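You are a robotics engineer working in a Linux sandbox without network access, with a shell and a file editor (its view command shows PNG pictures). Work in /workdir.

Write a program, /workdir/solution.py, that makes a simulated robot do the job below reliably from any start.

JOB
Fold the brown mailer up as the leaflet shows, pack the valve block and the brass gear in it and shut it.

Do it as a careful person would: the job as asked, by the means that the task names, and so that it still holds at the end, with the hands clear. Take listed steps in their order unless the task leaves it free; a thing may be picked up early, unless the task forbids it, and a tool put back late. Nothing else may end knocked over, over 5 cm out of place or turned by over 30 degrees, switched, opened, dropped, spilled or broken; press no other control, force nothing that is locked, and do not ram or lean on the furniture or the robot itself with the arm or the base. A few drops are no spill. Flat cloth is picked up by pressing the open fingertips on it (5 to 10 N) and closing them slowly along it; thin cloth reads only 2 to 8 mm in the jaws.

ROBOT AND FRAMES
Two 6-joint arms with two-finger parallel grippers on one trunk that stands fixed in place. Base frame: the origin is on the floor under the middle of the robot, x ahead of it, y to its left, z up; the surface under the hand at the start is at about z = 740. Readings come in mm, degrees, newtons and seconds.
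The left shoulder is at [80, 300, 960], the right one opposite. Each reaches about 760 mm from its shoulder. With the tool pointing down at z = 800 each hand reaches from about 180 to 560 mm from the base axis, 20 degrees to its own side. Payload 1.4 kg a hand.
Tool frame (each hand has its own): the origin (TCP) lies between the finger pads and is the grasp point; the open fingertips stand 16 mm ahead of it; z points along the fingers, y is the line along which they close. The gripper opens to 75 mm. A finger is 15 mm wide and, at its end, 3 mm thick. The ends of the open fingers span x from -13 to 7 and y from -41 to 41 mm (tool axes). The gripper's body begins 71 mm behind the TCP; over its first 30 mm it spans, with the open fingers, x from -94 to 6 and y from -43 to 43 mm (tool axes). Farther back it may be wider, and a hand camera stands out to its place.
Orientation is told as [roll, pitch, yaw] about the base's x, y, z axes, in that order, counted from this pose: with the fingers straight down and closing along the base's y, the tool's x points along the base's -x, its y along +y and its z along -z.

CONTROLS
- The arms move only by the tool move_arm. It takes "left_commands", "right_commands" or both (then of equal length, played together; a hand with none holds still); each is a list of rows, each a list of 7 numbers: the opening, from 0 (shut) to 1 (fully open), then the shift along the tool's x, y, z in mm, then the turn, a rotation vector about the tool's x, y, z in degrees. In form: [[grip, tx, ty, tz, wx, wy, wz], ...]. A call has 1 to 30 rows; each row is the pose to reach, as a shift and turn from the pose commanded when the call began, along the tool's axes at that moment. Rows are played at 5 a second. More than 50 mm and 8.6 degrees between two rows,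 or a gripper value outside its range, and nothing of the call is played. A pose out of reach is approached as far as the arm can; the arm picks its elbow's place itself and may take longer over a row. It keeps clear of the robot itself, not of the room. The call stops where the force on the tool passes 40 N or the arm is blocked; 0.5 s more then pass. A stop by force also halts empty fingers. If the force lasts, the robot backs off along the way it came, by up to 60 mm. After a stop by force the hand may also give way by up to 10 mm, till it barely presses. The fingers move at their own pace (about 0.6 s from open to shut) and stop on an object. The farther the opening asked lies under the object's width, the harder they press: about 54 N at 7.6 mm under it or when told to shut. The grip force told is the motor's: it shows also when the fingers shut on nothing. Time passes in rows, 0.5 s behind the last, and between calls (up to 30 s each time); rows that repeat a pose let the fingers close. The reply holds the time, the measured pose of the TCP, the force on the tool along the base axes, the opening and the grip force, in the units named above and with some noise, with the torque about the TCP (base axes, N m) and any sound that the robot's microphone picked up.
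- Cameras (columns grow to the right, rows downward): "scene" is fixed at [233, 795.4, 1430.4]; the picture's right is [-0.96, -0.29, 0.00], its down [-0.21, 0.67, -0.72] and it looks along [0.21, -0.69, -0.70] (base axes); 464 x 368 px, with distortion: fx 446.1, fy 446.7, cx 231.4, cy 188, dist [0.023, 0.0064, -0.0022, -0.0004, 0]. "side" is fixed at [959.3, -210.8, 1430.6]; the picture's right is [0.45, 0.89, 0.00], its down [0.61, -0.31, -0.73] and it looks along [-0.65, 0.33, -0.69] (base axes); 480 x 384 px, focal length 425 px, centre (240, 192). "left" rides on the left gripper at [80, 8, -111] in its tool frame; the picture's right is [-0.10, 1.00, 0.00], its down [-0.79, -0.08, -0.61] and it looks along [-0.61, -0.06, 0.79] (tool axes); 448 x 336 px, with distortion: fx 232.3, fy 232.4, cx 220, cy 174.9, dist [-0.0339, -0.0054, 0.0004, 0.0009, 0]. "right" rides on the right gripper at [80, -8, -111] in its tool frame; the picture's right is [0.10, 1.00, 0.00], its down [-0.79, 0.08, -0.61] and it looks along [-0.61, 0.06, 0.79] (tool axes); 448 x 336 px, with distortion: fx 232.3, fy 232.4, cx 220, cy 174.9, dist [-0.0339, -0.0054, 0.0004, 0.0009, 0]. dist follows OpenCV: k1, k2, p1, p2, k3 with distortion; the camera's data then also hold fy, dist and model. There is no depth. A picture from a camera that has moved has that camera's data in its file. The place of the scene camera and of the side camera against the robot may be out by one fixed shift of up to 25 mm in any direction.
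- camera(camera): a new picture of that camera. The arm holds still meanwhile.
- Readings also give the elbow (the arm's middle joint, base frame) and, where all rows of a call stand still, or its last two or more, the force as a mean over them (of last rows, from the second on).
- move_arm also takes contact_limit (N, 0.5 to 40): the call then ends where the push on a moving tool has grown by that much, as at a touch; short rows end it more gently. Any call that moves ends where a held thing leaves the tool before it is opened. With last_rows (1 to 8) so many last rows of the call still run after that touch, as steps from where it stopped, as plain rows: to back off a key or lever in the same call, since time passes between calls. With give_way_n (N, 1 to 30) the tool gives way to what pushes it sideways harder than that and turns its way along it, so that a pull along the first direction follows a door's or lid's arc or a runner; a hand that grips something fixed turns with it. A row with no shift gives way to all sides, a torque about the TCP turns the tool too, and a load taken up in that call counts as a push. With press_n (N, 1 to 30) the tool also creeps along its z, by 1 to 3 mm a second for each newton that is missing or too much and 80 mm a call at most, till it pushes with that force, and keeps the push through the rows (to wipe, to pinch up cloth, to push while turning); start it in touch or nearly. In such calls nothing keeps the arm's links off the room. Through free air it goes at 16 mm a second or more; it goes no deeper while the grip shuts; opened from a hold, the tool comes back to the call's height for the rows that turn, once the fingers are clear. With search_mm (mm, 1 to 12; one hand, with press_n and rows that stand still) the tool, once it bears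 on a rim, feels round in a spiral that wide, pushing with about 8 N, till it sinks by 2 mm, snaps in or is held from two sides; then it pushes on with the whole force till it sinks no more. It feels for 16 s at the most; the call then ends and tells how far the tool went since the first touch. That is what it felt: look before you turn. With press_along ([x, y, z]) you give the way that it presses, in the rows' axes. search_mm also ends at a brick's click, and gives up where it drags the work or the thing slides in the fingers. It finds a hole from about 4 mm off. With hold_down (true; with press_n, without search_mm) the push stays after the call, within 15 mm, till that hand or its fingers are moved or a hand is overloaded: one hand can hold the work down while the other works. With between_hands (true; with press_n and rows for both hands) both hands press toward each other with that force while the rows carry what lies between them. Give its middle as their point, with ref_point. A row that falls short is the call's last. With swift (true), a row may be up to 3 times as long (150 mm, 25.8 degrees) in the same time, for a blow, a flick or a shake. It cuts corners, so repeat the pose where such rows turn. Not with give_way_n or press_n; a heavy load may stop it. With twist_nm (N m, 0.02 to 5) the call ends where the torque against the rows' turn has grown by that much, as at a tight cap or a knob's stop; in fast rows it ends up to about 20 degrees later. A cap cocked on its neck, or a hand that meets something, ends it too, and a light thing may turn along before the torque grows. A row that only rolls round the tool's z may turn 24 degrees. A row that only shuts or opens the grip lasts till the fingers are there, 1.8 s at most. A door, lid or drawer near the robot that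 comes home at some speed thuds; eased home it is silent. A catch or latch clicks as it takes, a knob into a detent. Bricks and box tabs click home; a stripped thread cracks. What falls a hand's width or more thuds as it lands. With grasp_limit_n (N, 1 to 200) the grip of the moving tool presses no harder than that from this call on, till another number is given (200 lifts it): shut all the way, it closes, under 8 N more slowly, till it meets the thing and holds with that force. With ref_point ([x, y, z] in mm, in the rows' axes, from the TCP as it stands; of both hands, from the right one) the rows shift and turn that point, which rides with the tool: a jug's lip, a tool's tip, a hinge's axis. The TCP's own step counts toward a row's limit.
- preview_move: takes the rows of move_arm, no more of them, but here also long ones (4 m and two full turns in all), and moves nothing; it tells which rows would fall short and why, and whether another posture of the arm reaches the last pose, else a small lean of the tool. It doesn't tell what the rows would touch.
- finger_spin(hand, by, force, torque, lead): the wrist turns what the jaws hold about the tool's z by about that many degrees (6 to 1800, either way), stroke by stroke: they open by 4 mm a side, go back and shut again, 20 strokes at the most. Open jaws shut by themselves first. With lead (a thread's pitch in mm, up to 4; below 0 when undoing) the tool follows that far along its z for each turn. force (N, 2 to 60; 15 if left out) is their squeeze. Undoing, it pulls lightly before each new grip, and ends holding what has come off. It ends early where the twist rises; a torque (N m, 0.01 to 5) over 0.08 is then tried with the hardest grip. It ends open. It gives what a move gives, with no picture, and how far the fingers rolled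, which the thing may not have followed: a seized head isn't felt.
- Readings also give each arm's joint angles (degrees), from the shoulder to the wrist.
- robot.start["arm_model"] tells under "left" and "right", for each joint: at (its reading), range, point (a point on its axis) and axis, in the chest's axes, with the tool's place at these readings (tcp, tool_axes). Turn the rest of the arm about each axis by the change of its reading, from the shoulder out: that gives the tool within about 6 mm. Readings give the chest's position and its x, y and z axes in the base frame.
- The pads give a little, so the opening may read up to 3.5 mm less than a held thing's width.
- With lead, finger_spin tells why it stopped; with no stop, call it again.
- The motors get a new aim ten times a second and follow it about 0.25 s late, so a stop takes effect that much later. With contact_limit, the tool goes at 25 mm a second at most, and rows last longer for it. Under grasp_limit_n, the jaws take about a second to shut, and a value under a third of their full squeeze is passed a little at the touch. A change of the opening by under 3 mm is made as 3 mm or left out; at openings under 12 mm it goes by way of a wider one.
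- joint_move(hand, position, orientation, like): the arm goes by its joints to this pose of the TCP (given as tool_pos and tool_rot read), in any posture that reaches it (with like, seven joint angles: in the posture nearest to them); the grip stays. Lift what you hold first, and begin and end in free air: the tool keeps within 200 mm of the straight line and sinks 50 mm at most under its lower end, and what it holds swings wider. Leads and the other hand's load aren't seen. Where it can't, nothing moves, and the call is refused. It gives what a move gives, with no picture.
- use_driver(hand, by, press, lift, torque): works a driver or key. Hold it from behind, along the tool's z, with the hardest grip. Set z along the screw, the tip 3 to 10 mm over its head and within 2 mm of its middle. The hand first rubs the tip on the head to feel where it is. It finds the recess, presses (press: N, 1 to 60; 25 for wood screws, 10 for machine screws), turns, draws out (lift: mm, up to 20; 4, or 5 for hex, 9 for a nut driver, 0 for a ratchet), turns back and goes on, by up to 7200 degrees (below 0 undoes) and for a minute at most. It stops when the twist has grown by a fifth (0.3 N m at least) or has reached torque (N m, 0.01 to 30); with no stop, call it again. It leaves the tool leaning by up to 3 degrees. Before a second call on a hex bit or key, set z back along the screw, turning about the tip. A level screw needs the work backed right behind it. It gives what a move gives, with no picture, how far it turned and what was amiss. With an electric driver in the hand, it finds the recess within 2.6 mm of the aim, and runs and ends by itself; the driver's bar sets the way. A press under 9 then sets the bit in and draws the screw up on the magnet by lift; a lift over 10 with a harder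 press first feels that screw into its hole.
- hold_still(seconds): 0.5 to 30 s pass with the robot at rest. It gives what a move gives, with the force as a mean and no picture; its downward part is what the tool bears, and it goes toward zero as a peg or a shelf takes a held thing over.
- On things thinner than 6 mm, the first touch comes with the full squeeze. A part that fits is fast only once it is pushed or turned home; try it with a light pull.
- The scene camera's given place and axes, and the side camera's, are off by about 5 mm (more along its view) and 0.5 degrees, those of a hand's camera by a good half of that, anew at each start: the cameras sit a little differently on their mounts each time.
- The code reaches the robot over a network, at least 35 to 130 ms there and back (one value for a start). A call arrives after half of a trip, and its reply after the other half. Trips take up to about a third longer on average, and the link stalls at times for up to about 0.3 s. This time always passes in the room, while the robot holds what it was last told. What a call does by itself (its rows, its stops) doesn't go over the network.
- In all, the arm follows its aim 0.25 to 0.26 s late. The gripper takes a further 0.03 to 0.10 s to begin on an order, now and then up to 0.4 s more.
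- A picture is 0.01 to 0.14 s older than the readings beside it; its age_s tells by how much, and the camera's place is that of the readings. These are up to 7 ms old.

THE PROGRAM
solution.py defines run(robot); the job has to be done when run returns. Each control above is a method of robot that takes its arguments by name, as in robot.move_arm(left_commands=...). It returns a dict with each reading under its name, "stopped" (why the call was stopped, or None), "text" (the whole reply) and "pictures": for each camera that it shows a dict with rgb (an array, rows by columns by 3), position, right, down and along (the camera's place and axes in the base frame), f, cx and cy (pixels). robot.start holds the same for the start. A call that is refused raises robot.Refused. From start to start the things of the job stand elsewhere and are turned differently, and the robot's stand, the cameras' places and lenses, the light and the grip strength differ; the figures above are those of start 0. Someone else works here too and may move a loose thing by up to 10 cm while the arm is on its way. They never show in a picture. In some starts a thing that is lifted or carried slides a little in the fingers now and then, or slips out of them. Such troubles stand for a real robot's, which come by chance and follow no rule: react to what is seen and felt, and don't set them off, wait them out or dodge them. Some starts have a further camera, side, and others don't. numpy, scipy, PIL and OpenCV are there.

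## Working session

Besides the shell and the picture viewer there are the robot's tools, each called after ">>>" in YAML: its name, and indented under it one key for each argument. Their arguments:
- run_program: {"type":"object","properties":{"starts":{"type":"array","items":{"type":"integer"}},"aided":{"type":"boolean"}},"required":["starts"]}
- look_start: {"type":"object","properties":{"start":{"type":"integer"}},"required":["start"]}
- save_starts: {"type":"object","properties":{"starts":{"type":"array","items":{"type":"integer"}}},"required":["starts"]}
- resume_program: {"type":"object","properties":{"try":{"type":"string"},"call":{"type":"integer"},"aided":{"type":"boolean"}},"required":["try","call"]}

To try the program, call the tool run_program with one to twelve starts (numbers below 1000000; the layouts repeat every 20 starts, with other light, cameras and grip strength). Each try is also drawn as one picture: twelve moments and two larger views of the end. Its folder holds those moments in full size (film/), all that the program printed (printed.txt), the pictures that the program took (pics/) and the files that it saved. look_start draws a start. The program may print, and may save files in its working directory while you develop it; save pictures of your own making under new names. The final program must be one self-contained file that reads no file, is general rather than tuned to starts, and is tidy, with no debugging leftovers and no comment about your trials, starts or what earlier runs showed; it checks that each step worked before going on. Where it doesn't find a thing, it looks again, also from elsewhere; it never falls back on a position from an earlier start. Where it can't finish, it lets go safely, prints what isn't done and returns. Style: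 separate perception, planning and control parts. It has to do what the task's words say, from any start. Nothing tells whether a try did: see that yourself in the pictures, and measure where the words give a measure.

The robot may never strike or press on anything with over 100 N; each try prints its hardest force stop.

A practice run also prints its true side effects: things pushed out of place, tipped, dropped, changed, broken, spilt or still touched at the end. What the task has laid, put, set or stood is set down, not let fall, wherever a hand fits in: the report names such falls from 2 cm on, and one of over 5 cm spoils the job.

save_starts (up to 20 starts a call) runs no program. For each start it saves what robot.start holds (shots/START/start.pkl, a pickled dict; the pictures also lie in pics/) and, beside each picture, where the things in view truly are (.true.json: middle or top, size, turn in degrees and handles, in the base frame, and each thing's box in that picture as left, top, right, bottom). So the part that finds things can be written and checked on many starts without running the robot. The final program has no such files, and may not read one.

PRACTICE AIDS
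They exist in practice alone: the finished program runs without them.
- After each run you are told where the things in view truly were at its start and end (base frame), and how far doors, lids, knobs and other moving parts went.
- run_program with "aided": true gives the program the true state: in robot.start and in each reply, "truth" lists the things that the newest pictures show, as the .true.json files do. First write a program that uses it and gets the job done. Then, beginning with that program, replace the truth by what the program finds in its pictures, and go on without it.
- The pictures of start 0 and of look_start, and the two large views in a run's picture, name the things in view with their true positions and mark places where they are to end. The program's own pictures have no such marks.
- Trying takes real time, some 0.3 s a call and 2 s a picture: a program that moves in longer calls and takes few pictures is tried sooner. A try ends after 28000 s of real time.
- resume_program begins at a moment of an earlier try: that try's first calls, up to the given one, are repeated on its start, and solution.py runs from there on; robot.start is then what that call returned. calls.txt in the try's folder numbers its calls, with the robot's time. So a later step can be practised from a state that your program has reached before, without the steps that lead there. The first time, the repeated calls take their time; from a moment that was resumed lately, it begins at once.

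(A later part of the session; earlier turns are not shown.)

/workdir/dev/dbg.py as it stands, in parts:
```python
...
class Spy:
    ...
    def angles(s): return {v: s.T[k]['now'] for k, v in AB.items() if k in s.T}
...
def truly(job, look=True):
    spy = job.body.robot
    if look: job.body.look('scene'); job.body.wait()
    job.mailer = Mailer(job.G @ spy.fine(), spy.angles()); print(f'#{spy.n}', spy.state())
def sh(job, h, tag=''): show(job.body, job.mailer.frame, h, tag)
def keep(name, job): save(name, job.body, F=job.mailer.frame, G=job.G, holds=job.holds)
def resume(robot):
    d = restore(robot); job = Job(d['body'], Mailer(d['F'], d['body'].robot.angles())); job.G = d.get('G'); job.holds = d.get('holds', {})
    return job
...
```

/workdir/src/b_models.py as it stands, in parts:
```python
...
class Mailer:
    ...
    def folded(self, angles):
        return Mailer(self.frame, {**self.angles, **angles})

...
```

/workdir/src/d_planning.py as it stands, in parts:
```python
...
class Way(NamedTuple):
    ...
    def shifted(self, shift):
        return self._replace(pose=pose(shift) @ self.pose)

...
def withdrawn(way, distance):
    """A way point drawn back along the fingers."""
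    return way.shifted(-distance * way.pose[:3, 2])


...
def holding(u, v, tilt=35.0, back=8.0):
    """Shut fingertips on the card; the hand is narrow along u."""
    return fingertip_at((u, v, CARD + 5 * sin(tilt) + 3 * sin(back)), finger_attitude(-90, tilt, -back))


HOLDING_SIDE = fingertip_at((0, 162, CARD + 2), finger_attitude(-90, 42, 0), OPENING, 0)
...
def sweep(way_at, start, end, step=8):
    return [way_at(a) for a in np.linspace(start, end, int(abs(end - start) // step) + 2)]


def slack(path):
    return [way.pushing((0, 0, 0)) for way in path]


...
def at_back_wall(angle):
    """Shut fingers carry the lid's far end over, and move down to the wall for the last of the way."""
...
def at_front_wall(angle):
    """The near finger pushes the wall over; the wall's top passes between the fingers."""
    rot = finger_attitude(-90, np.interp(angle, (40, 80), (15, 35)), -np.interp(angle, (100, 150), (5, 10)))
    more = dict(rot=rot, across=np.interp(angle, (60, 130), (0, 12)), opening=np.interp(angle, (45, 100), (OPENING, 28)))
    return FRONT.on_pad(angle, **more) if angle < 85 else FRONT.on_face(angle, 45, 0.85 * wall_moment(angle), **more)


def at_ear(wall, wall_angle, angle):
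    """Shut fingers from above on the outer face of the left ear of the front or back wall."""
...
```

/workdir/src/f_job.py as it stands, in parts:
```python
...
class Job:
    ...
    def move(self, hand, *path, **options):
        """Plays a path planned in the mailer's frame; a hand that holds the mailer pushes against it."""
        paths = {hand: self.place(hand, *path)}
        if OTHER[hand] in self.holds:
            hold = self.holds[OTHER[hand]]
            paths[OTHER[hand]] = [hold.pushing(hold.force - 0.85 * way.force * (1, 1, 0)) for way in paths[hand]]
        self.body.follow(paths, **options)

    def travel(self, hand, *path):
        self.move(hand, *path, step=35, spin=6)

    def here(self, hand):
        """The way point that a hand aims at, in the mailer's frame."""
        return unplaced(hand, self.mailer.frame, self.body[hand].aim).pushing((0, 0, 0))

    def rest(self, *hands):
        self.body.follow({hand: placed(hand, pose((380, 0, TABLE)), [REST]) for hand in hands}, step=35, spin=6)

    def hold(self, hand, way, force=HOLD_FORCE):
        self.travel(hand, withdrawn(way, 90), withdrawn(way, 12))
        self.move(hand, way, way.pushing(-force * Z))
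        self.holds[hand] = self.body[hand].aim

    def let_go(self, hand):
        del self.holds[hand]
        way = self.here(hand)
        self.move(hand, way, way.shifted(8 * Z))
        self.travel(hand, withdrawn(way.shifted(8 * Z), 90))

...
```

```bash
cd /workdir; cat src/d_planning.py src/e_control.py
```

```text
# ======================================================================
# Planning: tool poses for the left hand in the mailer's frame; the right hand mirrors them
# ======================================================================

MIRROR = np.diag([1.0, -1.0, 1.0, 1.0])


def attitude(lean, swing=0.0, spin=0.0):
    """The hand leans outward by lean, that lean is swung toward the robot, and the hand spins about its fingers."""
    return turn(Z, swing) @ turn(X, -lean) @ from_rpy(0, 0, spin)


class Way(NamedTuple):
    """A way point: the tool's pose, the opening, and the force with which a point of the tool pushes."""
    pose: np.ndarray
    opening: float
    force: np.ndarray = np.zeros(3)
    point: np.ndarray = TIP

    def shifted(self, shift):
        return self._replace(pose=pose(shift) @ self.pose)

    def pushing(self, force):
        return self._replace(force=np.array(force, float))

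    def toward(self, other, share):
        rot = between(self.pose, other.pose, share)[:3, :3]
        opening, force, point, place = (a + share * (b - a) for a, b in zip(
            (*self[1:], apply(self.pose, self.point)), (*other[1:], apply(other.pose, other.point))))
        return Way(pose(place - rot @ point, rot), opening, force, point)


def fingertip_at(place, rot, opening=0.0, finger=1):
    """The way point that puts the inner edge of one fingertip at a place."""
    point = TIP + finger * opening / 2 * Y
    return Way(pose(np.array(place, float) - rot @ point, rot), opening, point=point)


def placed(hand, frame, path):
    """A path planned for the left hand, for this hand in the base frame."""
    flip = np.eye(4) if hand == "left" else MIRROR
    return [Way(frame @ flip @ way.pose @ flip, way.opening, (frame @ flip)[:3, :3] @ way.force, apply(flip, way.point))
            for way in path]


def unplaced(hand, frame, way):
    """The reverse of placed, for one way point."""
    flip = np.eye(4) if hand == "left" else MIRROR
    return placed(hand, flip @ inverse(frame) @ flip, [way])[0]


def withdrawn(way, distance):
    """A way point drawn back along the fingers."""
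    return way.shifted(-distance * way.pose[:3, 2])


def looking_at(target, distance, rot):
    """The tool pose that aims the hand's camera at a point."""
    return pose(target - rot @ (CAMERA_AT + distance * CAMERA_ALONG), rot)


CREASE_MOMENT = 1.95  # N mm for each mm of a crease's length
ABOVE_TABLE = 2.0


def finger_attitude(heading, tilt, lean):
    """The fingers close along a heading; the hand leans along it, and tilts across it to its camera's side."""
    return turn(Z, heading) @ turn(X, -lean) @ turn(Y, -tilt) @ from_rpy(0, 0, 0)


class Flap(NamedTuple):
    """A flap that lies flat and is lifted by its edge with the inner face of one open finger."""
    hinge: np.ndarray
    outward: np.ndarray
    length: float
    moment: float
    thrust: float
    rot: np.ndarray
    finger: int

    def way(self, reach, height, push=(0, 0), across=0.0, rot=None, opening=OPENING):
        place = self.hinge + reach * self.outward + height * Z + across * Y
        way = fingertip_at(place, self.rot if rot is None else rot, opening, self.finger)
        return way.pushing(push[0] * self.outward + push[1] * Z)

    def catching(self):
        """Down beside the edge and against it; the finger stays on the table till it bears on the edge."""
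        beside, thrust = self.length + 6, min(self.thrust, 9)
        return [self.way(beside, 10), self.way(beside, ABOVE_TABLE, (0, -4)),
                self.way(self.length, ABOVE_TABLE, (-thrust, -5)), self.way(self.length, ABOVE_TABLE, (-thrust, -3)),
                self.way(self.length, ABOVE_TABLE, (-thrust, -1)), self.way(self.length, ABOVE_TABLE, (-thrust, 0)),
                self.way(self.length, ABOVE_TABLE + 1, (-self.thrust, 0))]

    def on_edge(self, angle, share=1.0):
        """The fingertip bears on the edge, along the flap; friction carries the flap."""
        along, across = share * self.thrust, share * min(1, angle / 13) * self.moment / self.length
        push = -along * cos(angle) - across * sin(angle), across * cos(angle) - along * sin(angle)
        return self.way(self.length * cos(angle), ABOVE_TABLE + self.length * sin(angle), push)

    def on_pad(self, angle, **more):
        """The edge of the raised flap lies against the finger's pad."""
        across = self.moment / self.length
        along = np.interp(angle, (25, 60), (1.2, 0)) * across
        push = -along * cos(angle) - across * sin(angle), across * cos(angle) - along * sin(angle)
        return self.way(self.length * cos(angle) + CARD / 2 * sin(angle), self.length * sin(angle) - 16, push, **more)

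    def on_face(self, angle, lever, moment, **more):
        force = moment / lever
        return self.way(lever * cos(angle) + CARD / 2 * sin(angle), CARD / 2 * (1 - cos(angle)) + lever * sin(angle),
                        (-force * sin(angle), force * cos(angle)), **more)


WALL_MOMENT = CREASE_MOMENT * 2 * EAR_HINGE
FRONT = Flap(np.array([-HALF_DEPTH, 35, 0]), -X, WALL, WALL_MOMENT, 11, finger_attitude(-90, 15, -5), -1)
BACK_EAR = Flap(np.array([83, EAR_HINGE, 0]), Y, EAR, CREASE_MOMENT * 58, 8, finger_attitude(0, 12, 6), 1)
SIDE_WALL = Flap(np.array([0, HALF_WIDTH, 0]), Y, 129.8, CREASE_MOMENT * 115, 5, finger_attitude(0, 25, 5), 1)


def holding(u, v, tilt=35.0, back=8.0):
    """Shut fingertips on the card; the hand is narrow along u."""
    return fingertip_at((u, v, CARD + 5 * sin(tilt) + 3 * sin(back)), finger_attitude(-90, tilt, -back))


HOLDING_SIDE = fingertip_at((0, 162, CARD + 2), finger_attitude(-90, 42, 0), OPENING, 0)
REST = Way(pose((-60, 300, 200), finger_attitude(-45, 10, 0)), OPENING)


def lift_path(flap, angle):
    """From the caught edge up to an angle."""
    return [flap.on_edge(a) for a in np.linspace(0, angle, int(angle // 6) + 1)[1:]]


def sprung_back(angle):
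    """Where a crease comes to rest after it was folded to an angle."""
    return 0.57 * (angle - 12)


def release_path(flap, angle):
    """Back down to where the flap rests, and off its edge."""
    rest = sprung_back(angle)
    back = [flap.on_edge(a, share) for a, share in zip(np.linspace(angle, rest, 4), (0.7, 0.5, 0.3, 0))]
    return back + [back[-1].shifted(10 * flap.outward + 3 * Z)]


def wall_moment(angle):
    """What it takes to hold a wall at an angle; near the floor its ears press on the side walls."""
    return np.interp(angle, (0, 13, 133, 150), (0, 1, 1, 2)) * WALL_MOMENT


def sweep(way_at, start, end, step=8):
    return [way_at(a) for a in np.linspace(start, end, int(abs(end - start) // step) + 2)]


def slack(path):
    return [way.pushing((0, 0, 0)) for way in path]


def behind_back_wall(angle, lever, v, gap):
    """A place outside the back wall, or the lid that goes on from it, and the push that holds the wall there."""
    bend = min(angle, 13) * max(0, 1 - WALL / lever)
    outward = np.array([sin(angle + bend), 0, -cos(angle + bend)])
    top = np.array([HALF_DEPTH + WALL * cos(angle), v, CARD / 2 + WALL * sin(angle)])
    place = top + (lever - WALL) * np.cross(outward, Y) + (CARD / 2 + gap) * outward
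    return place, -outward * wall_moment(angle) / lever


def ear_root_path():
    """One open finger slides in under the raised ear, wedges it up and lifts the back wall by the ear's root."""
    flat, steep, thrust = attitude(62, 10), attitude(38, 5), np.array([0, -6, 0])
    path = [fingertip_at((u, v, z), flat, OPENING) for u, v, z in ((95, 165, 50), (97, 152, 9), (104, 112, 5))]
    path += [fingertip_at((106, v, 3), rot, OPENING).pushing(thrust * k) for v, rot, k in ((103, flat, 0.5), (98, steep, 1))]
    for angle in (0, 6, 13, 22, 32, 42, 52):
        place, push = behind_back_wall(angle, 49.5, 98, -3)
        path.append(fingertip_at(place, turn(Y, -0.8 * angle) @ steep, OPENING).pushing(push + thrust))
    return path


def at_back_wall(angle):
    """Shut fingers carry the lid's far end over, and move down to the wall for the last of the way."""
    share = np.interp(angle, (80, 115), (0, 1))
    rot = between(pose(rot=attitude(72, 10)), pose(rot=finger_attitude(-90, 42, 5)), share)[:3, :3]
    place, push = behind_back_wall(angle, np.interp(angle, (95, 115, 138), (176, 125, 66)), 84 - 20 * share, 7 - 3.5 * share)
    point = TIP - 24 * (1 - share) * Z
    return Way(pose(place - rot @ point, rot), 0.0, push, point)


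def at_front_wall(angle):
    """The near finger pushes the wall over; the wall's top passes between the fingers."""
    rot = finger_attitude(-90, np.interp(angle, (40, 80), (15, 35)), -np.interp(angle, (100, 150), (5, 10)))
    more = dict(rot=rot, across=np.interp(angle, (60, 130), (0, 12)), opening=np.interp(angle, (45, 100), (OPENING, 28)))
    return FRONT.on_pad(angle, **more) if angle < 85 else FRONT.on_face(angle, 45, 0.85 * wall_moment(angle), **more)


def at_ear(wall, wall_angle, angle):
    """Shut fingers from above on the outer face of the left ear of the front or back wall."""
    ear, toward = f"left {wall} ear", 1 if wall == "back" else -1
    panel = Mailer(np.eye(4), {wall: wall_angle, ear: angle}).panel_poses()[ear]
    inward, lever = panel[:3, 2], 38
    lean = np.interp(angle, (30, 150), (0, -22)) if wall == "back" else np.interp(angle, (0, 150), (-8, 8))
    rot = finger_attitude(-90, np.interp(angle, (60, 130), (54 if wall == "back" else 42, 38)), lean)
    place = apply(panel, (toward * (HALF_DEPTH + 32), EAR_HINGE + lever, -5.5))
    return fingertip_at(place, rot).pushing(inward * CREASE_MOMENT * 58 / lever)


def at_side(angle):
    """Up to 90 degrees the side rises as one; from there to 270 the inner wall rolls over, ending between the fingers."""
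    bend = max(angle - 90, 0)
    angles = {"left outer": min(angle, 90), "left rim": min(bend, 90), "left inner": max(bend - 90, 0)}
    panel = Mailer(np.eye(4), angles).panel_poses()["left inner"]
    lever = np.interp(angle, (200, 260), (45, 34))
    rot = finger_attitude(0, np.interp(angle, (10, 70), (12, 30)), np.interp(angle, (10, 90, 180, 250), (62, 22, 18, 0)))
    place = apply(panel, (0, 168.1 + lever, -np.interp(angle, (90, 180, 230), (5, 3, 0))))
    across = (HALF_WIDTH + CARD / 2 - place[1]) / rot[1, 1]
    opening = np.interp(angle, (90, 130), (0, 60)) if angle < 180 else min(60, across + 2)
    force = CREASE_MOMENT * 112 / (lever + np.interp(angle, (90, 105), (70, 3))) * panel[:3, 2]
    if angle > 180:
        force[1] = -np.interp(angle, (180, 240), (0, 2))
    return fingertip_at(place, rot, opening, -1).pushing(force)
# ======================================================================
# Control
# ======================================================================


class Trouble(Exception):
    """A step did not go as planned."""


class Hand:
    """One arm: what it last read and what it was last told."""

    def __init__(self, name, start):
        self.name = name
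        self.model = ArmModel(start["arm_model"][name], np.array(start["chest position"]))
        self.calibration = Calibration(self.model)
        self.read(start)
        self.halt(min(self.width, OPENING))

    def read(self, reply):
        self.reading = pose(reply[f"{self.name}_tool_pos"], from_rpy(*reply[f"{self.name}_tool_rot"]))
        self.joints = np.array(reply[f"{self.name}_joint angles"])[ArmModel.JOINTS]
        self.width = reply[f"{self.name}_gripper_width"]
        self.squeeze = reply[f"{self.name}_gripper_force"]
        self.force = np.array(reply[f"{self.name}_ft_force"])
        self.torque = np.array(reply[f"{self.name}_ft_torque"])

    def push(self, point):
        """The force with which a point of the tool pushes; the joints with least friction count most."""
        tool, points, axes = self.model.chain(self.joints)
        borne = np.cross(axes, (tool[:3, 3] - points) / 1000) @ self.force + axes @ self.torque
        levers = np.cross(axes, (apply(tool, point) - points) / 1000)
        return -np.linalg.lstsq(levers / ArmModel.DRAG[:, None], borne / ArmModel.DRAG, rcond=None)[0]

    @property
    def pose(self):
        """Where the tool truly is."""
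        return self.calibration.correction(self.joints) @ self.reading

    def halt(self, opening):
        """The command now stands where the tool is."""
        self.command, self.aim = self.reading, Way(self.pose, opening)
        self.aimed_joints, self.heading = self.joints + self.calibration.offsets(self.joints), np.zeros(6)

    def command_for(self, way, slow=True):
        """The pose to command next: it makes up for calibration, friction and the force wanted."""
        joints = self.model.solve(way.pose, self.aimed_joints)[0]
        self.heading = np.clip(self.heading + (joints - self.aimed_joints) / 0.4, -1, 1) * slow
        lead = (self.model.FRICTION * self.heading - self.calibration.offsets(joints)
                + self.model.deflection(joints, apply(way.pose, way.point), way.force))
        self.aim, self.aimed_joints = way, joints
        return self.model.chain(joints + lead)[0] @ inverse(self.model.chain(joints)[0]) @ way.pose


class Body:
    """Moves the hands through true poses and takes pictures."""

    def __init__(self, robot):
        self.robot = robot
        self.hands = {name: Hand(name, robot.start) for name in HANDS}
        self.cameras = set(robot.start["pictures"])
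        self.heard = []

    def __getitem__(self, name):
        return self.hands[name]

    def _take_in(self, reply):
        for hand in self.hands.values():
            hand.read(reply)
        self.heard += [str(value) for key, value in reply.items() if "sound" in key and value]

    def _rows(self, paths, step, spin):
        """Paths of equal length, cut in step into way points of one row each."""
        rows = [{name: self[name].aim for name in paths}]
        for ways in zip(*paths.values()):
            last, count = rows[-1], 1
            for name, way in zip(paths, ways):
                change = motion_vector(inverse(last[name].pose) @ way.pose)
                count = max(count, np.linalg.norm(change[:3]) / step, np.linalg.norm(change[3:]) / spin,
                            np.linalg.norm(way.force - last[name].force) / 4)
            count = int(np.ceil(count))
            rows += [{name: last[name].toward(way, k / count) for name, way in zip(paths, ways)}
                     for k in range(1, count + 1)]
        return rows[1:]

    def _send(self, order, names, **arguments):
        try:
            reply = order(**arguments)
            self._take_in(reply)
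            reasons = [reply["stopped"]] + [f"{key}: {value}" for key, value in reply.items() if "out of reach" in key]
        except self.robot.Refused as refusal:
            reasons = [str(refusal)]
        for reason in filter(None, reasons):
            for name in names:
                self[name].halt(self[name].aim.opening)
            raise Trouble(f"a move did not get through ({reason})")

    def follow(self, paths, step=10.0, spin=5.0, **options):
        """Plays a path for each hand named; step and spin limit the mm and degrees of a row."""
        rows = self._rows(paths, step, spin)
        for first in range(0, len(rows), 30):
            arguments = {}
            for name in paths:
                hand, origin = self[name], inverse(self[name].command)
                arguments[f"{name}_commands"] = table = []
                for row in rows[first:first + 30]:
                    hand.command = hand.command_for(row[name])
                    grip = float(np.clip(row[name].opening / OPENING, 0, 1))
                    table.append([grip] + motion_vector(origin @ hand.command).tolist())
            self._send(self.robot.move_arm, paths, **arguments, **options)

    def move(self, name, *path, **options):
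        self.follow({name: path}, **options)

    def grip(self, name, opening, **options):
        self.move(name, *[self[name].aim._replace(opening=opening)] * 3, **options)

    def jump(self, name, way):
        """Through free air, by the joints; the opening stays."""
        hand = self[name]
        hand.command = hand.command_for(way._replace(opening=hand.aim.opening), slow=False)
        self._send(self.robot.joint_move, [name], hand=name, position=hand.command[:3, 3].tolist(),
                   orientation=to_rpy(hand.command[:3, :3]).tolist())

    def wait(self, seconds=0.5):
        self._take_in(self.robot.hold_still(seconds=seconds))

    def look(self, camera):
        picture = self.robot.camera(camera=camera)["pictures"][camera]
        if camera in HANDS:
            view = View(picture, camera, self[camera].joints)
            view.pose = self[camera].calibration.camera(view.joints, view.reported)
        else:
            view = View(picture)
        for name, hand in self.hands.items():
            parts = [apply(hand.pose, part) for part in hand_parts(hand.width)]
            view.hide(parts[:-1] if name == camera else parts + hand.model.links(hand.joints), 7)
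        return view
```

```bash
cd /workdir; cat src/f_job.py dev/dbg.py dev/x9.py dev/x1.py dev/build.sh dev/chk.py dev/c1.py
```

```text
# ======================================================================
# The job
# ======================================================================

HOLD_FORCE = 18.0


class Job:
    """The steps of the job; self.mailer is what was last seen of the mailer."""

    def __init__(self, body, mailer):
        self.body, self.mailer = body, mailer
        self.holds = {}

    def place(self, hand, *path):
        return placed(hand, self.mailer.frame, path)

    def move(self, hand, *path, **options):
        """Plays a path planned in the mailer's frame; a hand that holds the mailer pushes against it."""
        paths = {hand: self.place(hand, *path)}
        if OTHER[hand] in self.holds:
            hold = self.holds[OTHER[hand]]
            paths[OTHER[hand]] = [hold.pushing(hold.force - 0.85 * way.force * (1, 1, 0)) for way in paths[hand]]
        self.body.follow(paths, **options)

    def travel(self, hand, *path):
        self.move(hand, *path, step=35, spin=6)

    def here(self, hand):
        """The way point that a hand aims at, in the mailer's frame."""
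        return unplaced(hand, self.mailer.frame, self.body[hand].aim).pushing((0, 0, 0))

    def rest(self, *hands):
        self.body.follow({hand: placed(hand, pose((380, 0, TABLE)), [REST]) for hand in hands}, step=35, spin=6)

    def hold(self, hand, way, force=HOLD_FORCE):
        self.travel(hand, withdrawn(way, 90), withdrawn(way, 12))
        self.move(hand, way, way.pushing(-force * Z))
        self.holds[hand] = self.body[hand].aim

    def let_go(self, hand):
        del self.holds[hand]
        way = self.here(hand)
        self.move(hand, way, way.shifted(8 * Z))
        self.travel(hand, withdrawn(way.shifted(8 * Z), 90))

    def drag(self, goal, grips):
        """Both hands press on the card and slide it to a frame."""
        start = self.mailer.frame
        self.body.follow({hand: self.place(hand, withdrawn(grips[hand], 90), withdrawn(grips[hand], 12)) for hand in HANDS},
                         step=35, spin=6)
        paths = {}
        for hand in HANDS:
            ways = [placed(hand, between(start, goal, share), [grips[hand]])[0] for share in np.linspace(0, 1, 5)]
            push = 5.5 * unit(ways[-1].pose[:3, 3] - ways[0].pose[:3, 3]) - 8 * Z
            paths[hand] = ([ways[0].pushing(-8 * Z)] + [way.pushing(push) for way in ways]
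                           + [ways[-1].pushing(push), ways[-1], ways[-1].shifted(10 * Z)])
        self.body.follow(paths)
        self.mailer = Mailer(goal, self.mailer.angles)
        self.body.follow({hand: self.place(hand, withdrawn(self.here(hand), 90)) for hand in HANDS}, step=35)

    def lift_edge(self, hand, flap, angle):
        """Catches a flap's edge and lifts it; tells whether the finger still has it."""
        self.travel(hand, flap.way(flap.length + 6, 80), flap.way(flap.length + 6, 20))
        self.move(hand, *flap.catching(), *lift_path(flap, angle), step=4)
        way = self.body[hand].aim
        ahead = (apply(self.body[hand].pose, way.point) - apply(way.pose, way.point)) @ unit(way.force)
        self.move(hand, *release_path(flap, angle))
        return ahead


# ---------------------------------------------------------------- development helpers
import pickle, base64, time, traceback
np.set_printoptions(precision=1, suppress=True, linewidth=200)
AB = {'front wall': 'front', 'back wall': 'back', 'lid': 'lid', 'tuck flap': 'tuck'}
for _h in HANDS:
    AB.update({f'{_h} front ear': f'{_h} front ear', f'{_h} back ear': f'{_h} back ear', f'{_h} outer wall': f'{_h} outer',
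               f'{_h} wall top': f'{_h} rim', f'{_h} inner wall': f'{_h} inner', f'{_h} lid wing': f'{_h} wing'})
def short(n): return ''.join(x[0] for x in n.split()) if ' ' in n else n[0].upper()
class Spy:
    def __init__(s, robot, n=0):
        s.r = robot; s.start = robot.start; s.Refused = robot.Refused; s.n = n; s.T = {}; s.fresh = set(); s.last = dict(robot.start); s.take(robot.start)
    def take(s, r):
        s.last.update(r)
        for t in r.get('truth', []): s.T[t['name'].replace('brown mailer ', '')] = t
        if 'truth' in r: s.fresh = {AB.get(t['name'].replace('brown mailer ', '')) for t in r['truth']}
    def __getattr__(s, name):
        def call(**kw):
            if name != 'preview_move' or True: s.n += 1
            r = getattr(s.r, name)(**kw); s.take(r)
            extra = {k: v for k, v in r.items() if not k.startswith(('left_', 'right_', 'chest', 'truth', 'pict', 'text', 'time', 'stopped', 'taken', 'left joints', 'right joints'))}
            if extra or r.get('stopped'): print(f'#{s.n} EXTRA', str(extra)[:200], r.get('stopped'))
            return r
        return call
    def frame(s):
        m = s.T['brown mailer']; return on_table(*m['centre'][:2], m['yaw'] + 90, TABLE)
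    def fine(s):
        A, B = [(0, 0)], [s.T['brown mailer']['centre'][:2]]
        for k, p in (('front wall', (-56.5, 0)), ('back wall', (56.5, 0)), ('left outer wall', (0, 98.2)), ('right outer wall', (0, -98.2))):
            if k in s.T and np.linalg.norm(apply(s.frame(), (*p, 0))[:2] - s.T[k]['pivot'][:2]) < 4: A.append(p); B.append(s.T[k]['pivot'][:2])
        if len(A) < 3: return s.frame()
        a, b = np.array(A) @ (1, 1j), np.array(B) @ (1, 1j); r = ((b - b.mean()) * (a - a.mean()).conj()).sum(); r /= abs(r); c = b.mean() - r * a.mean()
        return on_table(c.real, c.imag, np.degrees(np.angle(r)), TABLE)
    def angles(s): return {v: s.T[k]['now'] for k, v in AB.items() if k in s.T}
    def state(s):
        m = s.T.get('brown mailer')
        if not m: return ''
        f = s.fine()
        return f"{f[0,3]:.1f} {f[1,3]:.1f} y{yaw_of(f):.1f} t{m['tilt']} " + ' '.join(f"{short(k)}={v:.0f}{'' if k in s.fresh else '?'}" for k, v in s.angles().items() if abs(v) >= 1.5)
def show(body, frame, h, tag=''):
    H = body[h]; tip = H.aim.point; I = inverse(frame); r = lambda v: ' '.join(f'{x:.1f}' for x in v)
    print(f"#{body.robot.n} {tag} {h[0]} tip={r(apply(I @ H.pose, tip))} err={r(apply(I @ H.pose, tip) - apply(I @ H.aim.pose, tip))} P={r(H.push(tip) @ frame[:3, :3])} |F|={np.linalg.norm(H.force):.0f} w={H.width:.0f}/{H.squeeze:.0f} | {body.robot.state()}")
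def save(name, body, **more):
    import sys, types
    m = types.ModuleType('sol'); m.__dict__.update(globals()); sys.modules['sol'] = m
    for v in list(globals().values()):
        if isinstance(v, type) and v.__module__ == __name__: v.__module__ = 'sol'
    spy = body.robot; body.robot = None
    pickle.dump(dict(body=body, n=spy.n, T=spy.T, **more), open(f'{name}.pkl', 'wb')); body.robot = spy
    print('SAVED', name, spy.n)
def restore(robot):
    import io
    class U(pickle.Unpickler):
        def find_class(s, m, n): return globals()[n] if m == 'sol' else super().find_class(m, n)
    d = U(io.BytesIO(base64.b64decode(STATE))).load(); spy = Spy(robot, d['n']); spy.T = {**d['T'], **spy.T}; d['body'].robot = spy
    for H in d['body'].hands.values(): H.read(robot.start)
    return d
def truly(job, look=True):
    spy = job.body.robot
    if look: job.body.look('scene'); job.body.wait()
    job.mailer = Mailer(job.G @ spy.fine(), spy.angles()); print(f'#{spy.n}', spy.state())
def sh(job, h, tag=''): show(job.body, job.mailer.frame, h, tag)
def keep(name, job): save(name, job.body, F=job.mailer.frame, G=job.G, holds=job.holds)
def resume(robot):
    d = restore(robot); job = Job(d['body'], Mailer(d['F'], d['body'].robot.angles())); job.G = d.get('G'); job.holds = d.get('holds', {})
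    return job
def run(robot):
    try: main(robot)
    except Exception: print(traceback.format_exc()[-700:])
def main(robot):
    job = resume(robot); body = job.body; spy = body.robot
    job.rest('left'); job.hold('right', holding(22, 15, 25, -15), 16); truly(job); sh(job, 'right', 'hold')
    for thrust in (9, 11, 13):
        flap = FRONT._replace(thrust=thrust); job.mailer = Mailer(job.G @ spy.fine())
        job.travel('left', flap.way(flap.length + 6, 40), flap.way(flap.length + 6, 20))
        job.move('left', *flap.catching(), step=4); sh(job, 'left', thrust); sh(job, 'right')
        job.move('left', *lift_path(flap, 52), step=4); sh(job, 'left'); sh(job, 'right'); a = spy.angles()['front']
        job.move('left', *release_path(flap, 52))
        if a > 30: break
    job.let_go('right'); job.hold('right', holding(25, 25, 35, 0), 16); truly(job); keep('s5', job)
    w = front_wall_path(24, 24)[0].pushing((0, 0, 0)); job.move('left', w.shifted(-10 * X), w)
    for a, b in ((24, 50), (50, 80), (80, 100), (100, 120), (120, 130), (130, 140), (140, 150), (150, 160), (160, 168)): job.move('left', *front_wall_path(a, b)); sh(job, 'left', b)
    body.look('left'); body.look('side'); sh(job, 'left'); body.look('scene')
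    job.move('left', *[w.pushing((0, 0, 0)) for w in front_wall_path(160, 85)]); job.travel('left', job.here('left').shifted((-10, 0, 0)), job.here('left').shifted((-10, 20, 60))); sh(job, 'left')
PARK = Way(pose((260, 430, 950), from_rpy(0, 0, 0)), OPENING)
def survey_poses(hand, frame):
    out = []
    for lean, swing, spin, dist, at in ((5, 0, 0, 260, (40, 30)), (45, 0, 0, 260, (60, 40)), (50, 10, -70, 240, (30, 40)), (25, -30, 80, 250, (30, 50)), (35, 60, -10, 250, (30, 40)), (5, 0, -110, 250, (40, 30))):
        out.append(Way(looking_at(np.array([*at, 0.]), dist, attitude(lean, swing, spin)), OPENING))
    return placed(hand, pose(frame[:3, 3]), out)
def main(robot):
    body = Body(Spy(robot)); spy = body.robot
    body.follow({h: placed(h, np.eye(4), [PARK]) for h in HANDS}, step=40)
    body.look('scene'); F = spy.frame(); S = []
    for h in HANDS:
        for p in survey_poses(h, F):
            if p.pose[2, 3] < 800: p.pose[2, 3] = 800
            body.jump(h, p)
            s = Sighting(body.look(h), F, 0)
            if s.good: S.append(s)
        body.jump(h, placed(h, np.eye(4), [PARK])[0])
    cal, (F2,) = calibrate({h: body[h].calibration for h in HANDS}, [F], S)
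    for h in HANDS: body[h].calibration = cal[h]
    body.look('scene'); body.wait()
    save('s1', body, F=F2, F0=F)
    OUT = []
    for y in (60, 200):
      for att in ((0, 0, 0), (0, 0, -90), (0, 0, 80), (45, 0, 0), (45, 90, 0), (45, 90, -90), (30, 90, -90), (45, 50, 0)):
        for z in (760, 860):
            goal = pose((400, y, z), attitude(*att)); H = body['left']
            rows = [goal] + [pose((-k * 8, 0, 0)) @ goal for k in range(1, 30)]
            r = robot.preview_move(left_commands=[[0.] + motion_vector(inverse(H.command) @ g).tolist() for g in rows])
            OUT.append(dict(y=y, att=att, z=z, r={k: v for k, v in r.items() if k != 'truth'}))
    pickle.dump(OUT, open('prev.pkl', 'wb'))
    F = F2
    P = lambda h, *w: placed(h, F, w)
    hold = fingertip_at((-20, 40, 4), attitude(35, 30, 0))
    body.jump('right', P('right', hold.shifted(50 * Z))[0]); body.grip('right', 0)
    body.move('right', *P('right', hold.shifted(6 * Z))); show(body, F, 'right', 'above')
    for d in (0, 6, 12, 18): body.move('right', *P('right', hold.pushing(-d * Z))); show(body, F, 'right', f'press {d}')
    R = attitude(10); u = 85
    tip = lambda v, z, R=R: fingertip_at((u, v, z), R, 75)
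    body.jump('left', P('left', tip(154, 50))[0]); body.move('left', *P('left', tip(154, 8))); show(body, F, 'left', 'above')
    body.move('left', *P('left', tip(154, .5).pushing(-3 * Z))); show(body, F, 'left', 'down')
    for f in (0, 4, 8): body.move('left', *P('left', tip(147, .5).pushing((0, -f - 2, -2)))); show(body, F, 'left', f'f{f}')
    for a in (5, 10, 15, 20, 25, 30, 35, 40, 45): body.move('left', *P('left', tip(95 + 52 * cos(a), .5 + 52 * sin(a)).pushing((0, -8 * cos(a), -8 * sin(a))))); show(body, F, 'left', f'a{a}')
    body.move('left', *P('left', tip(160, 35))); show(body, F, 'left', 'off')
    body.look('scene'); body.wait()
    save('s2', body, F=F)
#!/bin/bash
# dev/build.sh [experiment file] [state pickle]: builds solution.py
cd /workdir
cat src/[a-z]_*.py > solution.py
if [ -n "$1" ]; then
  cat dev/dbg.py >> solution.py
  if [ -n "$2" ]; then echo "STATE='$(base64 -w0 $2)'" >> solution.py; fi
  cat $1 >> solution.py
fi
python3 -c "import solution"
import sys,glob,pickle
sys.path.insert(0,'/workdir/dev')
for f in sorted(glob.glob('/workdir/src/[a-z]_*.py')): exec(open(f).read())
from scipy.spatial import ConvexHull
np.set_printoptions(precision=1,suppress=True,linewidth=220)
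_st=pickle.load(open('/workdir/shots/17/start.pkl','rb'))
ARMS={h:ArmModel(_st['arm_model'][h],np.array([0,0,960.])) for h in HANDS}
GRID={}
for n,o in OUTLINES.items():
    g=np.stack(np.meshgrid(np.arange(-120,290,2.5),np.arange(-232,233,2.5),[1.5]),-1).reshape(-1,3)
    GRID[n]=np.vstack([g[_within(o,g)],o,EDGE_POINT[EDGE_PANEL==list(OUTLINES).index(n)]])
def parts(w):
    return hand_parts(w)+[_cuboid((70,98),(-20,20),(-134,-106)),_cuboid((-20,80),(-12,12),(-128,-112))]
_H={}
def hulls(w):
    w=round(w)
    if w not in _H: _H[w]=[ConvexHull(p).equations for p in parts(w)]
    return _H[w]
def short(n): return ''.join(x[0] for x in n.split()) if ' ' in n else n
def clear(T,w,M,lim=6):
    out={}
    for n,P in M.panel_poses().items():
        q=apply(inverse(T)@P,GRID[n]); q=q[np.linalg.norm(q-[0,0,-70],axis=1)<175]
        if len(q):
            D=np.array([(q@e[:,:3].T+e[:,3]).max(1).min() for e in hulls(w)])-1.5
            if D.min()<lim: out[short(n)]=f"{D.min():.0f}@{'abcdABCDpyWKS'[D.argmin()]}"
    return out
def report(hand,way,M,tag='',q=None):
    T,w=way[:2]; a=ARMS[hand]; q,e=a.solve(T,q); P=np.vstack([apply(T,p) for p in parts(w)])
    far=apply(inverse(T),P)[:,2]<-20
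    m=np.minimum(q-a.range[:,0],a.range[:,1]-q)
    pts=a.chain(q)[1]; low=P[P[:,2]<870]
    print(f"{tag:>8} miss={e:.0f} q={q.round().astype(int)} marg={m.min():.0f}(j{m.argmin()}) low={P[far,2].min()-740:.0f} xmin={low[:,0].min(initial=999):.0f} xmax={P[:,0].max():.0f}",' '.join(f'{k}:{v}' for k,v in clear(T,w,M).items()))
    return q
exec(open('/workdir/dev/chk.py').read())
F=on_table(360,0,0,TABLE); M=Mailer(F,{'back':84,'front':84}); q=None
R=lambda w,A,t,q=None,h='left': report(h,placed(h,F,[w])[0],M.folded(A),t,q)
for a in (100,115,130,152): q=R(at_back_wall(a),{'back':a,'lid':5,'front':20},f'B{a}',q)
for a in (24,90,152): q=R(at_front_wall(a),{'front':a},f'F{a}',q)
for wall in ('front','back'):
    for a in (-40,0,45,90,130,165): q=R(at_ear(wall,84,a),{f'left {wall} ear':a},f'{wall}{a}',q)
E={'left front ear':88,'left back ear':88,'right front ear':88,'right back ear':88}
for a in (10,50,90,120,150,180,210,240,268):
    b=max(a-90,0); q=R(at_side(a),{**E,"left outer": min(a, 90), "left rim": min(b, 90), "left inner": max(b - 90, 0)},f'S{a} {at_side(a).opening:.0f}',q)
R(holding(0,55,25,0),E,'hold',None,'right'); R(holding(22,30,35,5),{'front':152},'hold',None,'right')
```

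```bash
cd /workdir; cat src/c_perception.py; python3 dev/c1.py; ls runs | tail -5; cat dev/x8.py | head -40
```

```text
# ======================================================================
# Perception
# ======================================================================


class View:
    """A picture, where its camera stood, and which of its pixels the robot hides."""

    def __init__(self, picture, hand=None, joints=None):
        self.hand, self.joints = hand, joints
        self.rgb = picture["rgb"]
        axes = np.c_[picture["right"], picture["down"], picture["along"]]
        self.reported = self.pose = pose(picture["position"], nearest_rotation(axes))
        self.focal = np.array([picture["f"], picture.get("fy", picture["f"])])
        self.centre = np.array([picture["cx"], picture["cy"]])
        self.dist = np.array(picture.get("dist", np.zeros(5)), float)
        logs = np.log(self.rgb.astype(np.float32) + 10)
        self.warmth = logs[..., 0] - (logs[..., 1] + logs[..., 2]) / 2
        self.light = logs.mean(2)
        self.hidden = np.zeros(self.light.shape, np.uint8)

    def project(self, points, at=None):
        """Pixels and depths of points of the base frame."""
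        local = apply(inverse(self.pose if at is None else at), points)
        depth = local[..., 2]
        x, y = np.moveaxis(local[..., :2] / np.maximum(depth, 1.0)[..., None], -1, 0)
        k1, k2, p1, p2, k3 = self.dist
        r = np.minimum(x * x + y * y, 2.5)
        gain = 1 + r * (k1 + r * (k2 + r * k3))
        bent = np.stack([x * gain + 2 * p1 * x * y + p2 * (r + 2 * x * x),
                         y * gain + 2 * p2 * x * y + p1 * (r + 2 * y * y)], -1)
        return bent * self.focal + self.centre, depth

    def hide(self, parts, margin):
        """Marks the pixels that these convex bodies cover."""
        covered = np.zeros_like(self.hidden)
        for part in parts:
            pixels, depth = self.project(part)
            if (depth > 5).sum() >= 3:
                hull = cv2.convexHull(np.clip(pixels[depth > 5], -3000, 3000).astype(np.int32))
                cv2.fillConvexPoly(covered, hull, 1)
        self.hidden |= cv2.dilate(covered, np.ones((2 * margin + 1,) * 2, np.uint8))

    def sample(self, image, pixels):
        """Values of an image at pixels, and whether these can be seen."""
        maps = np.clip(pixels, -99, 9999).astype(np.float32).reshape(-1, pixels.shape[-2], 2)
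        values = cv2.remap(image, maps, None, cv2.INTER_LINEAR, borderMode=cv2.BORDER_REPLICATE)
        seen = cv2.remap(self.hidden, maps, None, cv2.INTER_NEAREST, borderValue=1) == 0
        return values.reshape(pixels.shape[:-1] + image.shape[2:]), seen.reshape(pixels.shape[:-1])


def _edge_samples(step=4.0):
    """Points along the panels' borders: panel, point and outward direction in the flat blank."""
    panels, points, outward = [], [], []
    for index, outline in enumerate(OUTLINES.values()):
        following = np.roll(outline, -1, 0)
        normal = np.sign(np.cross(outline, following).sum(0)[2]) * Z
        for a, b in zip(outline, following):
            count = int(np.linalg.norm(b - a) // step)
            panels += [index] * count
            points += [a + (b - a) * (k + 0.5) / count for k in range(count)]
            outward += [np.cross(unit(b - a), normal)] * count
    return np.array(panels), np.array(points), np.array(outward)


def _within(outline, points):
    """Which points lie inside a polygon."""
    x, y = points[..., 0, None], points[..., 1, None]
    a, b = outline, np.roll(outline, -1, 0)
    crossing = a[:, 0] + (y - a[:, 1]) * (b[:, 0] - a[:, 0]) / (b[:, 1] - a[:, 1] + 1e-9)
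    return (((a[:, 1] > y) != (b[:, 1] > y)) & (x < crossing)).sum(-1) % 2 == 1


EDGE_PANEL, EDGE_POINT, EDGE_OUTWARD = _edge_samples()
ON_RIM_OF_BLANK = ~np.any([_within(outline, EDGE_POINT + reach * EDGE_OUTWARD)
                           for outline in OUTLINES.values() for reach in (2, 5, 8)], 0)


def find_steps(view, image, pixels, normals, reach, least):
    """How far along each normal the image drops most steeply, and where it does so clearly."""
    steps = np.arange(-reach - 3, reach + 3.01, 0.5)
    line = pixels[:, None] + steps[:, None] * normals[:, None]
    across = normals[:, None, ::-1] * (1, -1)
    profiles, seen = view.sample(image, np.array([line + k * across for k in (-1.5, 0, 1.5)]))
    drop = cv2.filter2D(profiles.mean(0), -1, np.array([[1, 1, 1, 1, 0.7, 0, -0.7, -1, -1, -1, -1]]) / 4.7)
    usable = cv2.erode(seen[1].astype(np.uint8), np.ones((1, 11), np.uint8)) > 0
    drop[~usable | (np.abs(steps) > reach)] = 0
    best = np.clip(np.argmax(drop * np.exp(-0.35 * (steps / reach) ** 2), 1), 1, len(steps) - 2)
    before, peak, after = (drop[np.arange(len(best)), best + k] for k in (-1, 0, 1))
    offsets = steps[best] + 0.5 * np.clip(0.5 * (before - after) / (before - 2 * peak + after - 1e-9), -1, 1)
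    return offsets, (peak > least) & (before > 0) & (after > 0)


class Sighting:
    """The pose of a hand's camera against the flat blank, fitted to the blank's outline."""

    def __init__(self, view, frame, place):
        """place: numbers the spots where the blank has lain"""
        self.view, self.place = view, place
        points = apply(frame, EDGE_POINT[ON_RIM_OF_BLANK])
        outward = EDGE_OUTWARD[ON_RIM_OF_BLANK] @ frame[:3, :3].T
        camera = view.pose
        for reach in (40, 30, 20, 12, 8, 5, 4, 4):
            pixels, depth = view.project(points, camera)
            along = unit(view.project(points + np.cross(Z, outward), camera)[0] - pixels)
            normals = along[:, ::-1] * (1, -1)
            normals *= np.sign(((view.project(points + outward, camera)[0] - pixels) * normals).sum(1))[:, None]
            thickness = np.abs(((view.project(points + Z * CARD / 2, camera)[0] - pixels) * normals).sum(1))
            offsets, found = find_steps(view, view.warmth, pixels, normals, reach, 0.12)
            found &= depth > 30
            targets = pixels + normals * (offsets - thickness)[:, None]

            def misses(x):
                moved = view.project(points[found], camera @ small_motion(x))[0]
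                return ((moved - targets[found]) * normals[found]).sum(1)

            for _ in range(4):
                miss = misses(np.zeros(6))
                jac = np.array([(misses(0.01 * e) - miss) / 0.01 for e in np.eye(6)]).T
                weighted = jac.T / (1 + (6 * miss / reach) ** 2)
                information = weighted @ jac + np.diag([1, 1, 1, 10, 10, 10]) * reach ** 2 / 500
                camera = camera @ small_motion(-np.linalg.solve(information, weighted @ miss))
        self.camera = inverse(frame) @ camera
        self.support = int((np.abs(miss) < 1).sum())
        self.good = self.support > 70 and self.support > 0.7 * len(miss)
        spread = np.linalg.inv(information) + np.diag([0.5, 0.5, 0.5, 0.15, 0.15, 0.15]) ** 2
        self.weight = np.linalg.cholesky(np.linalg.inv(spread)).T


def calibrate(calibrations, frames, sightings):
    """Both arms' calibrations and the blank's frames that agree best with the sightings."""
    def unpack(x):
        fitted = {hand: Calibration(calibrations[hand].model, x[12 * k:12 * k + 12]) for k, hand in enumerate(HANDS)}
        return fitted, [on_table(*spot, TABLE) for spot in x[24:].reshape(-1, 3)]

    known = {}

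    def camera(calibration, view):
        key = id(view), calibration.errors.tobytes()
        if key not in known:
            known[key] = calibration.camera(view.joints, view.reported)
        return known[key]

    def misses(x):
        fitted, spots = unpack(x)
        rows = [s.weight @ motion_vector(inverse(spots[s.place] @ s.camera) @ camera(fitted[s.view.hand], s.view))
                for s in sightings]
        return np.concatenate(rows + [x[:24] / np.tile(Calibration.SPREAD, 2), (x - start)[24:] / 100])

    start = np.concatenate([calibrations[hand].errors for hand in HANDS] + [(*f[:2, 3], yaw_of(f)) for f in frames])
    return unpack(least_squares(misses, start, loss="soft_l1", f_scale=2.5, max_nfev=10).x)


    B100 miss=0 q=[ 16  24 105  34  34 -25] marg=32(j4) low=151 xmin=999 xmax=485 lid:-4@A tuck:-2@A lw:-1@a
    B115 miss=0 q=[ 25  19 113  31  51 -57] marg=49(j4) low=138 xmin=358 xmax=420 lid:-2@A lw:4@A
    B130 miss=0 q=[ 25  25 117  22  51 -57] marg=49(j4) low=94 xmin=338 xmax=421 lid:-1@A
    B152 miss=0 q=[ 25  29 120  14  51 -57] marg=49(j4) low=60 xmin=321 xmax=418 back:0@a lid:-1@A
     F24 miss=0 q=[ 52  27 123  15  85 -38] marg=52(j2) low=58 xmin=207 xmax=342 front:1@A
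     F90 miss=0 q=[ 38  18 132   3  66 -48] marg=43(j2) low=85 xmin=267 xmax=361 front:-0@A
    F152 miss=0 q=[ 35  25 130  -4  67 -52] marg=45(j2) low=61 xmin=295 xmax=389 front:-2@A
front-40 miss=0 q=[ 26   8 158 -13  56 -59] marg=17(j2) low=53 xmin=214 xmax=307 lfe:-4@a
  front0 miss=0 q=[ 20  10 153  -7  54 -65] marg=22(j2) low=55 xmin=237 xmax=329 lfe:1@a
 front45 miss=0 q=[ 18  16 141   4  52 -66] marg=34(j2) low=60 xmin=272 xmax=363 lfe:-1@a
 front90 miss=0 q=[ 22  22 131  11  53 -62] marg=44(j2) low=67 xmin=295 xmax=387 lfe:1@A
front130 miss=0 q=[ 27  25 125  16  54 -56] marg=50(j2) low=71 xmin=295 xmax=394 lfe:1@A
front165 miss=0 q=[ 30  25 125  14  54 -52] marg=50(j2) low=68 xmin=281 xmax=382 lfe:2@A
 back-40 miss=0 q=[  9  41 105  22  37 -76] marg=35(j4) low=23 xmin=404 xmax=494 lbe:-4@a lw:-8@D
   back0 miss=0 q=[  7  38 112  21  37 -78] marg=35(j4) low=25 xmin=382 xmax=472 lbe:-1@A lw:-2@c
  back45 miss=0 q=[  9  31 123  11  37 -75] marg=35(j4) low=27 xmin=350 xmax=441 lbe:0@A lw:6@p
  back90 miss=0 q=[ 18  24 134  -6  49 -66] marg=41(j2) low=45 xmin=323 xmax=416 lbe:2@a
 back130 miss=0 q=[ 28  22 136 -12  65 -60] marg=39(j2) low=65 xmin=316 xmax=409 lbe:1@a
 back165 miss=0 q=[ 30  25 133 -16  67 -60] marg=42(j2) low=61 xmin=328 xmax=421 lbe:2@a lw:4@y
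   S10 0 miss=0 q=[-14  46 123  13  27  -8] marg=25(j4) low=15 xmin=233 xmax=434 li:-4@A
   S50 0 miss=0 q=[  0  10 144  -5  52  20] marg=31(j2) low=108 xmin=221 xmax=413 li:0@A
   S90 0 miss=0 q=[ 27   1 137   6  87  34] marg=38(j2) low=150 xmin=355 xmax=401 li:1@A
 S120 45 miss=0 q=[ 29   4 137   4  89  35] marg=38(j2) low=131 xmin=342 xmax=401 li:-0@A
 S150 60 miss=0 q=[ 32   9 136   0  91  37] marg=39(j2) low=110 xmin=318 xmax=401 li:0@A
 S180 58 miss=0 q=[ 35  14 136  -5  94  38] marg=39(j2) low=87 xmin=215 xmax=401 lfe:3@a lbe:4@a lo:1@a lr:6@a li:0@A
 S210 50 miss=0 q=[ 38  19 133  -2 101  38] marg=42(j2) low=76 xmin=201 xmax=401 lfe:3@a lbe:4@a lo:1@a li:-1@A
 S240 30 miss=0 q=[ 40  22 129   3 107  37] marg=46(j2) low=74 xmin=201 xmax=401 lfe:3@a lbe:3@a lo:2@a lr:3@a li:-1@A
 S268 13 miss=0 q=[ 40  22 129   5 109  36] marg=46(j2) low=74 xmin=201 xmax=401 lfe:3@a lbe:3@a lo:2@a lr:1@A li:-0@A
    hold miss=0 q=[ 35  34 115  16  70 -53] marg=60(j2) low=51 xmin=315 xmax=405 floor:-0@a rfe:5@p rbe:5@p
    hold miss=0 q=[ 33  35 118   3  64 -52] marg=57(j2) low=45 xmin=326 xmax=421 floor:-0@a lid:1@y rw:2@y
036_start17
037_start17
038_start17
039_start17
040_start17
def main(robot):
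    job = resume(robot); body = job.body; spy = body.robot; spy.n = 30
    job.G = job.mailer.frame @ inverse(spy.fine())
    job.rest(*HANDS); body.look('scene')
    for k, (tag, rot, op) in enumerate((('open up', finger_attitude(-90, 0, 0), 40), ('shut up', finger_attitude(-90, 0, 0), 0), ('open tilt', finger_attitude(-90, 20, 0), 40), ('open plate', finger_attitude(-90, -12, 0), 40),
                     ('lean15', attitude(15), 0), ('lean40', attitude(40), 0))):
        a = spy.fine(); job.mailer = Mailer(job.G @ a); dx = -30 if a[0, 3] > 345 else 30
        job.drag(pose((dx, 0, 0)) @ job.mailer.frame, {h: fingertip_at((10, 130, 3.5 + (tag == 'lean40')), rot, op, 0) for h in HANDS})
        b = spy.fine(); print(tag, dx, (b - a)[:2, 3], round(yaw_of(b) - yaw_of(a), 1))
    job.mailer = Mailer(job.G @ spy.fine()); job.rest('left')
    job.hold('right', holding(-5, 5, 35, 18)); flap = BACK
    job.mailer = Mailer(job.G @ spy.fine())
    job.travel('left', flap.way(flap.length + 6, 80), flap.way(flap.length + 6, 20))
    for w in flap.catching() + lift_path(flap, 18): job.move('left', w, step=4); sh(job, 'left')
```

View /workdir/start0/pics/000_scene.png

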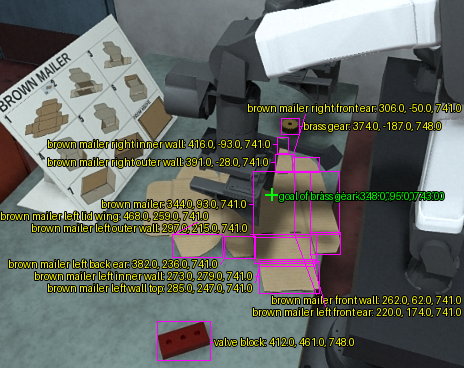

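```bash
cd /workdir; cat >> src/f_job.py <<'EOF'

    def note(self, **angles):
        self.mailer = self.mailer.folded({name.replace("_", " "): angle for name, angle in angles.items()})

    def raise_back_wall(self, to=152):
        start = self.mailer.angles["back"] - 12
        entry = slack([at_back_wall(start)])[0]._replace(opening=0)
        self.travel("left", entry.shifted((-30, 130, 0)), entry.shifted((0, 100, 0)), entry.shifted((0, 50, 0)))
        self.move("left", entry, *sweep(at_back_wall, start, to), at_back_wall(to))
        self.trace("left", "back")
        self.move("left", *slack(sweep(at_back_wall, to, 72)))
        self.travel("left", self.here("left").shifted((10, 0, 0)), self.here("left").shifted((10, 110, 0)))

    def raise_front_wall(self, to=150):
        start = self.mailer.angles["front"]
        entry = slack([at_front_wall(start)])[0]
        self.travel("left", entry.shifted((-12, 0, 90)), entry.shifted((-12, 0, 15)))
        self.move("left", entry.shifted(-10 * X), entry, *sweep(at_front_wall, start, to), at_front_wall(to))
        self.trace("left", "front")
        self.move("left", *slack(sweep(at_front_wall, to, 85)))
        self.travel("left", self.here("left").shifted(-8 * X), self.here("left").shifted((-8, 10, 70)))

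    def fold_ear(self, hand, wall, to=165):
        def way_at(angle):
            return at_ear(wall, self.mailer.angles[wall], angle)
        start = self.mailer.angles[f"{hand} {wall} ear"] - 14
        entry = slack([way_at(start)])[0]
        self.travel(hand, withdrawn(entry, 80), withdrawn(entry, 30))
        self.move(hand, entry, *sweep(way_at, start, to), way_at(to))
        self.trace(hand, wall)
        self.move(hand, *slack(sweep(way_at, to, 75)))
        self.travel(hand, withdrawn(self.here(hand), 80))

    def trace(self, hand, tag):
        sh(self, hand, tag)
EOF
cat > dev/x10.py <<'EOF'
def main(robot):
    job = resume(robot); body = job.body; spy = body.robot
    job.let_go('right'); job.travel('left', job.here('left').shifted((0, 0, 80))); job.rest('left'); job.travel('right', job.here('right').shifted((0, 30, 40))); job.hold('right', HOLDING_SIDE); truly(job)
    job.raise_back_wall(); truly(job)
    job.let_go('right'); job.rest('left'); job.travel('right', holding(22, 30, 35, 5).shifted((0, 120, 90))); job.hold('right', holding(22, 30, 35, 5), 16); truly(job); keep('s6', job)
    job.raise_front_wall(); truly(job)
    job.let_go('right'); job.rest('left'); job.hold('right', holding(0, 55, 25, 0), 16); truly(job); keep('s7', job)
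    job.fold_ear('left', 'front'); truly(job); job.rest('left')
    job.fold_ear('left', 'back'); truly(job)
EOF
ls runs/040_start17; dev/build.sh dev/x10.py runs/040_start17/s5.pkl
```

```text
calls.txt
film
film.png
pics
printed.txt
s5.pkl
solution.py
```

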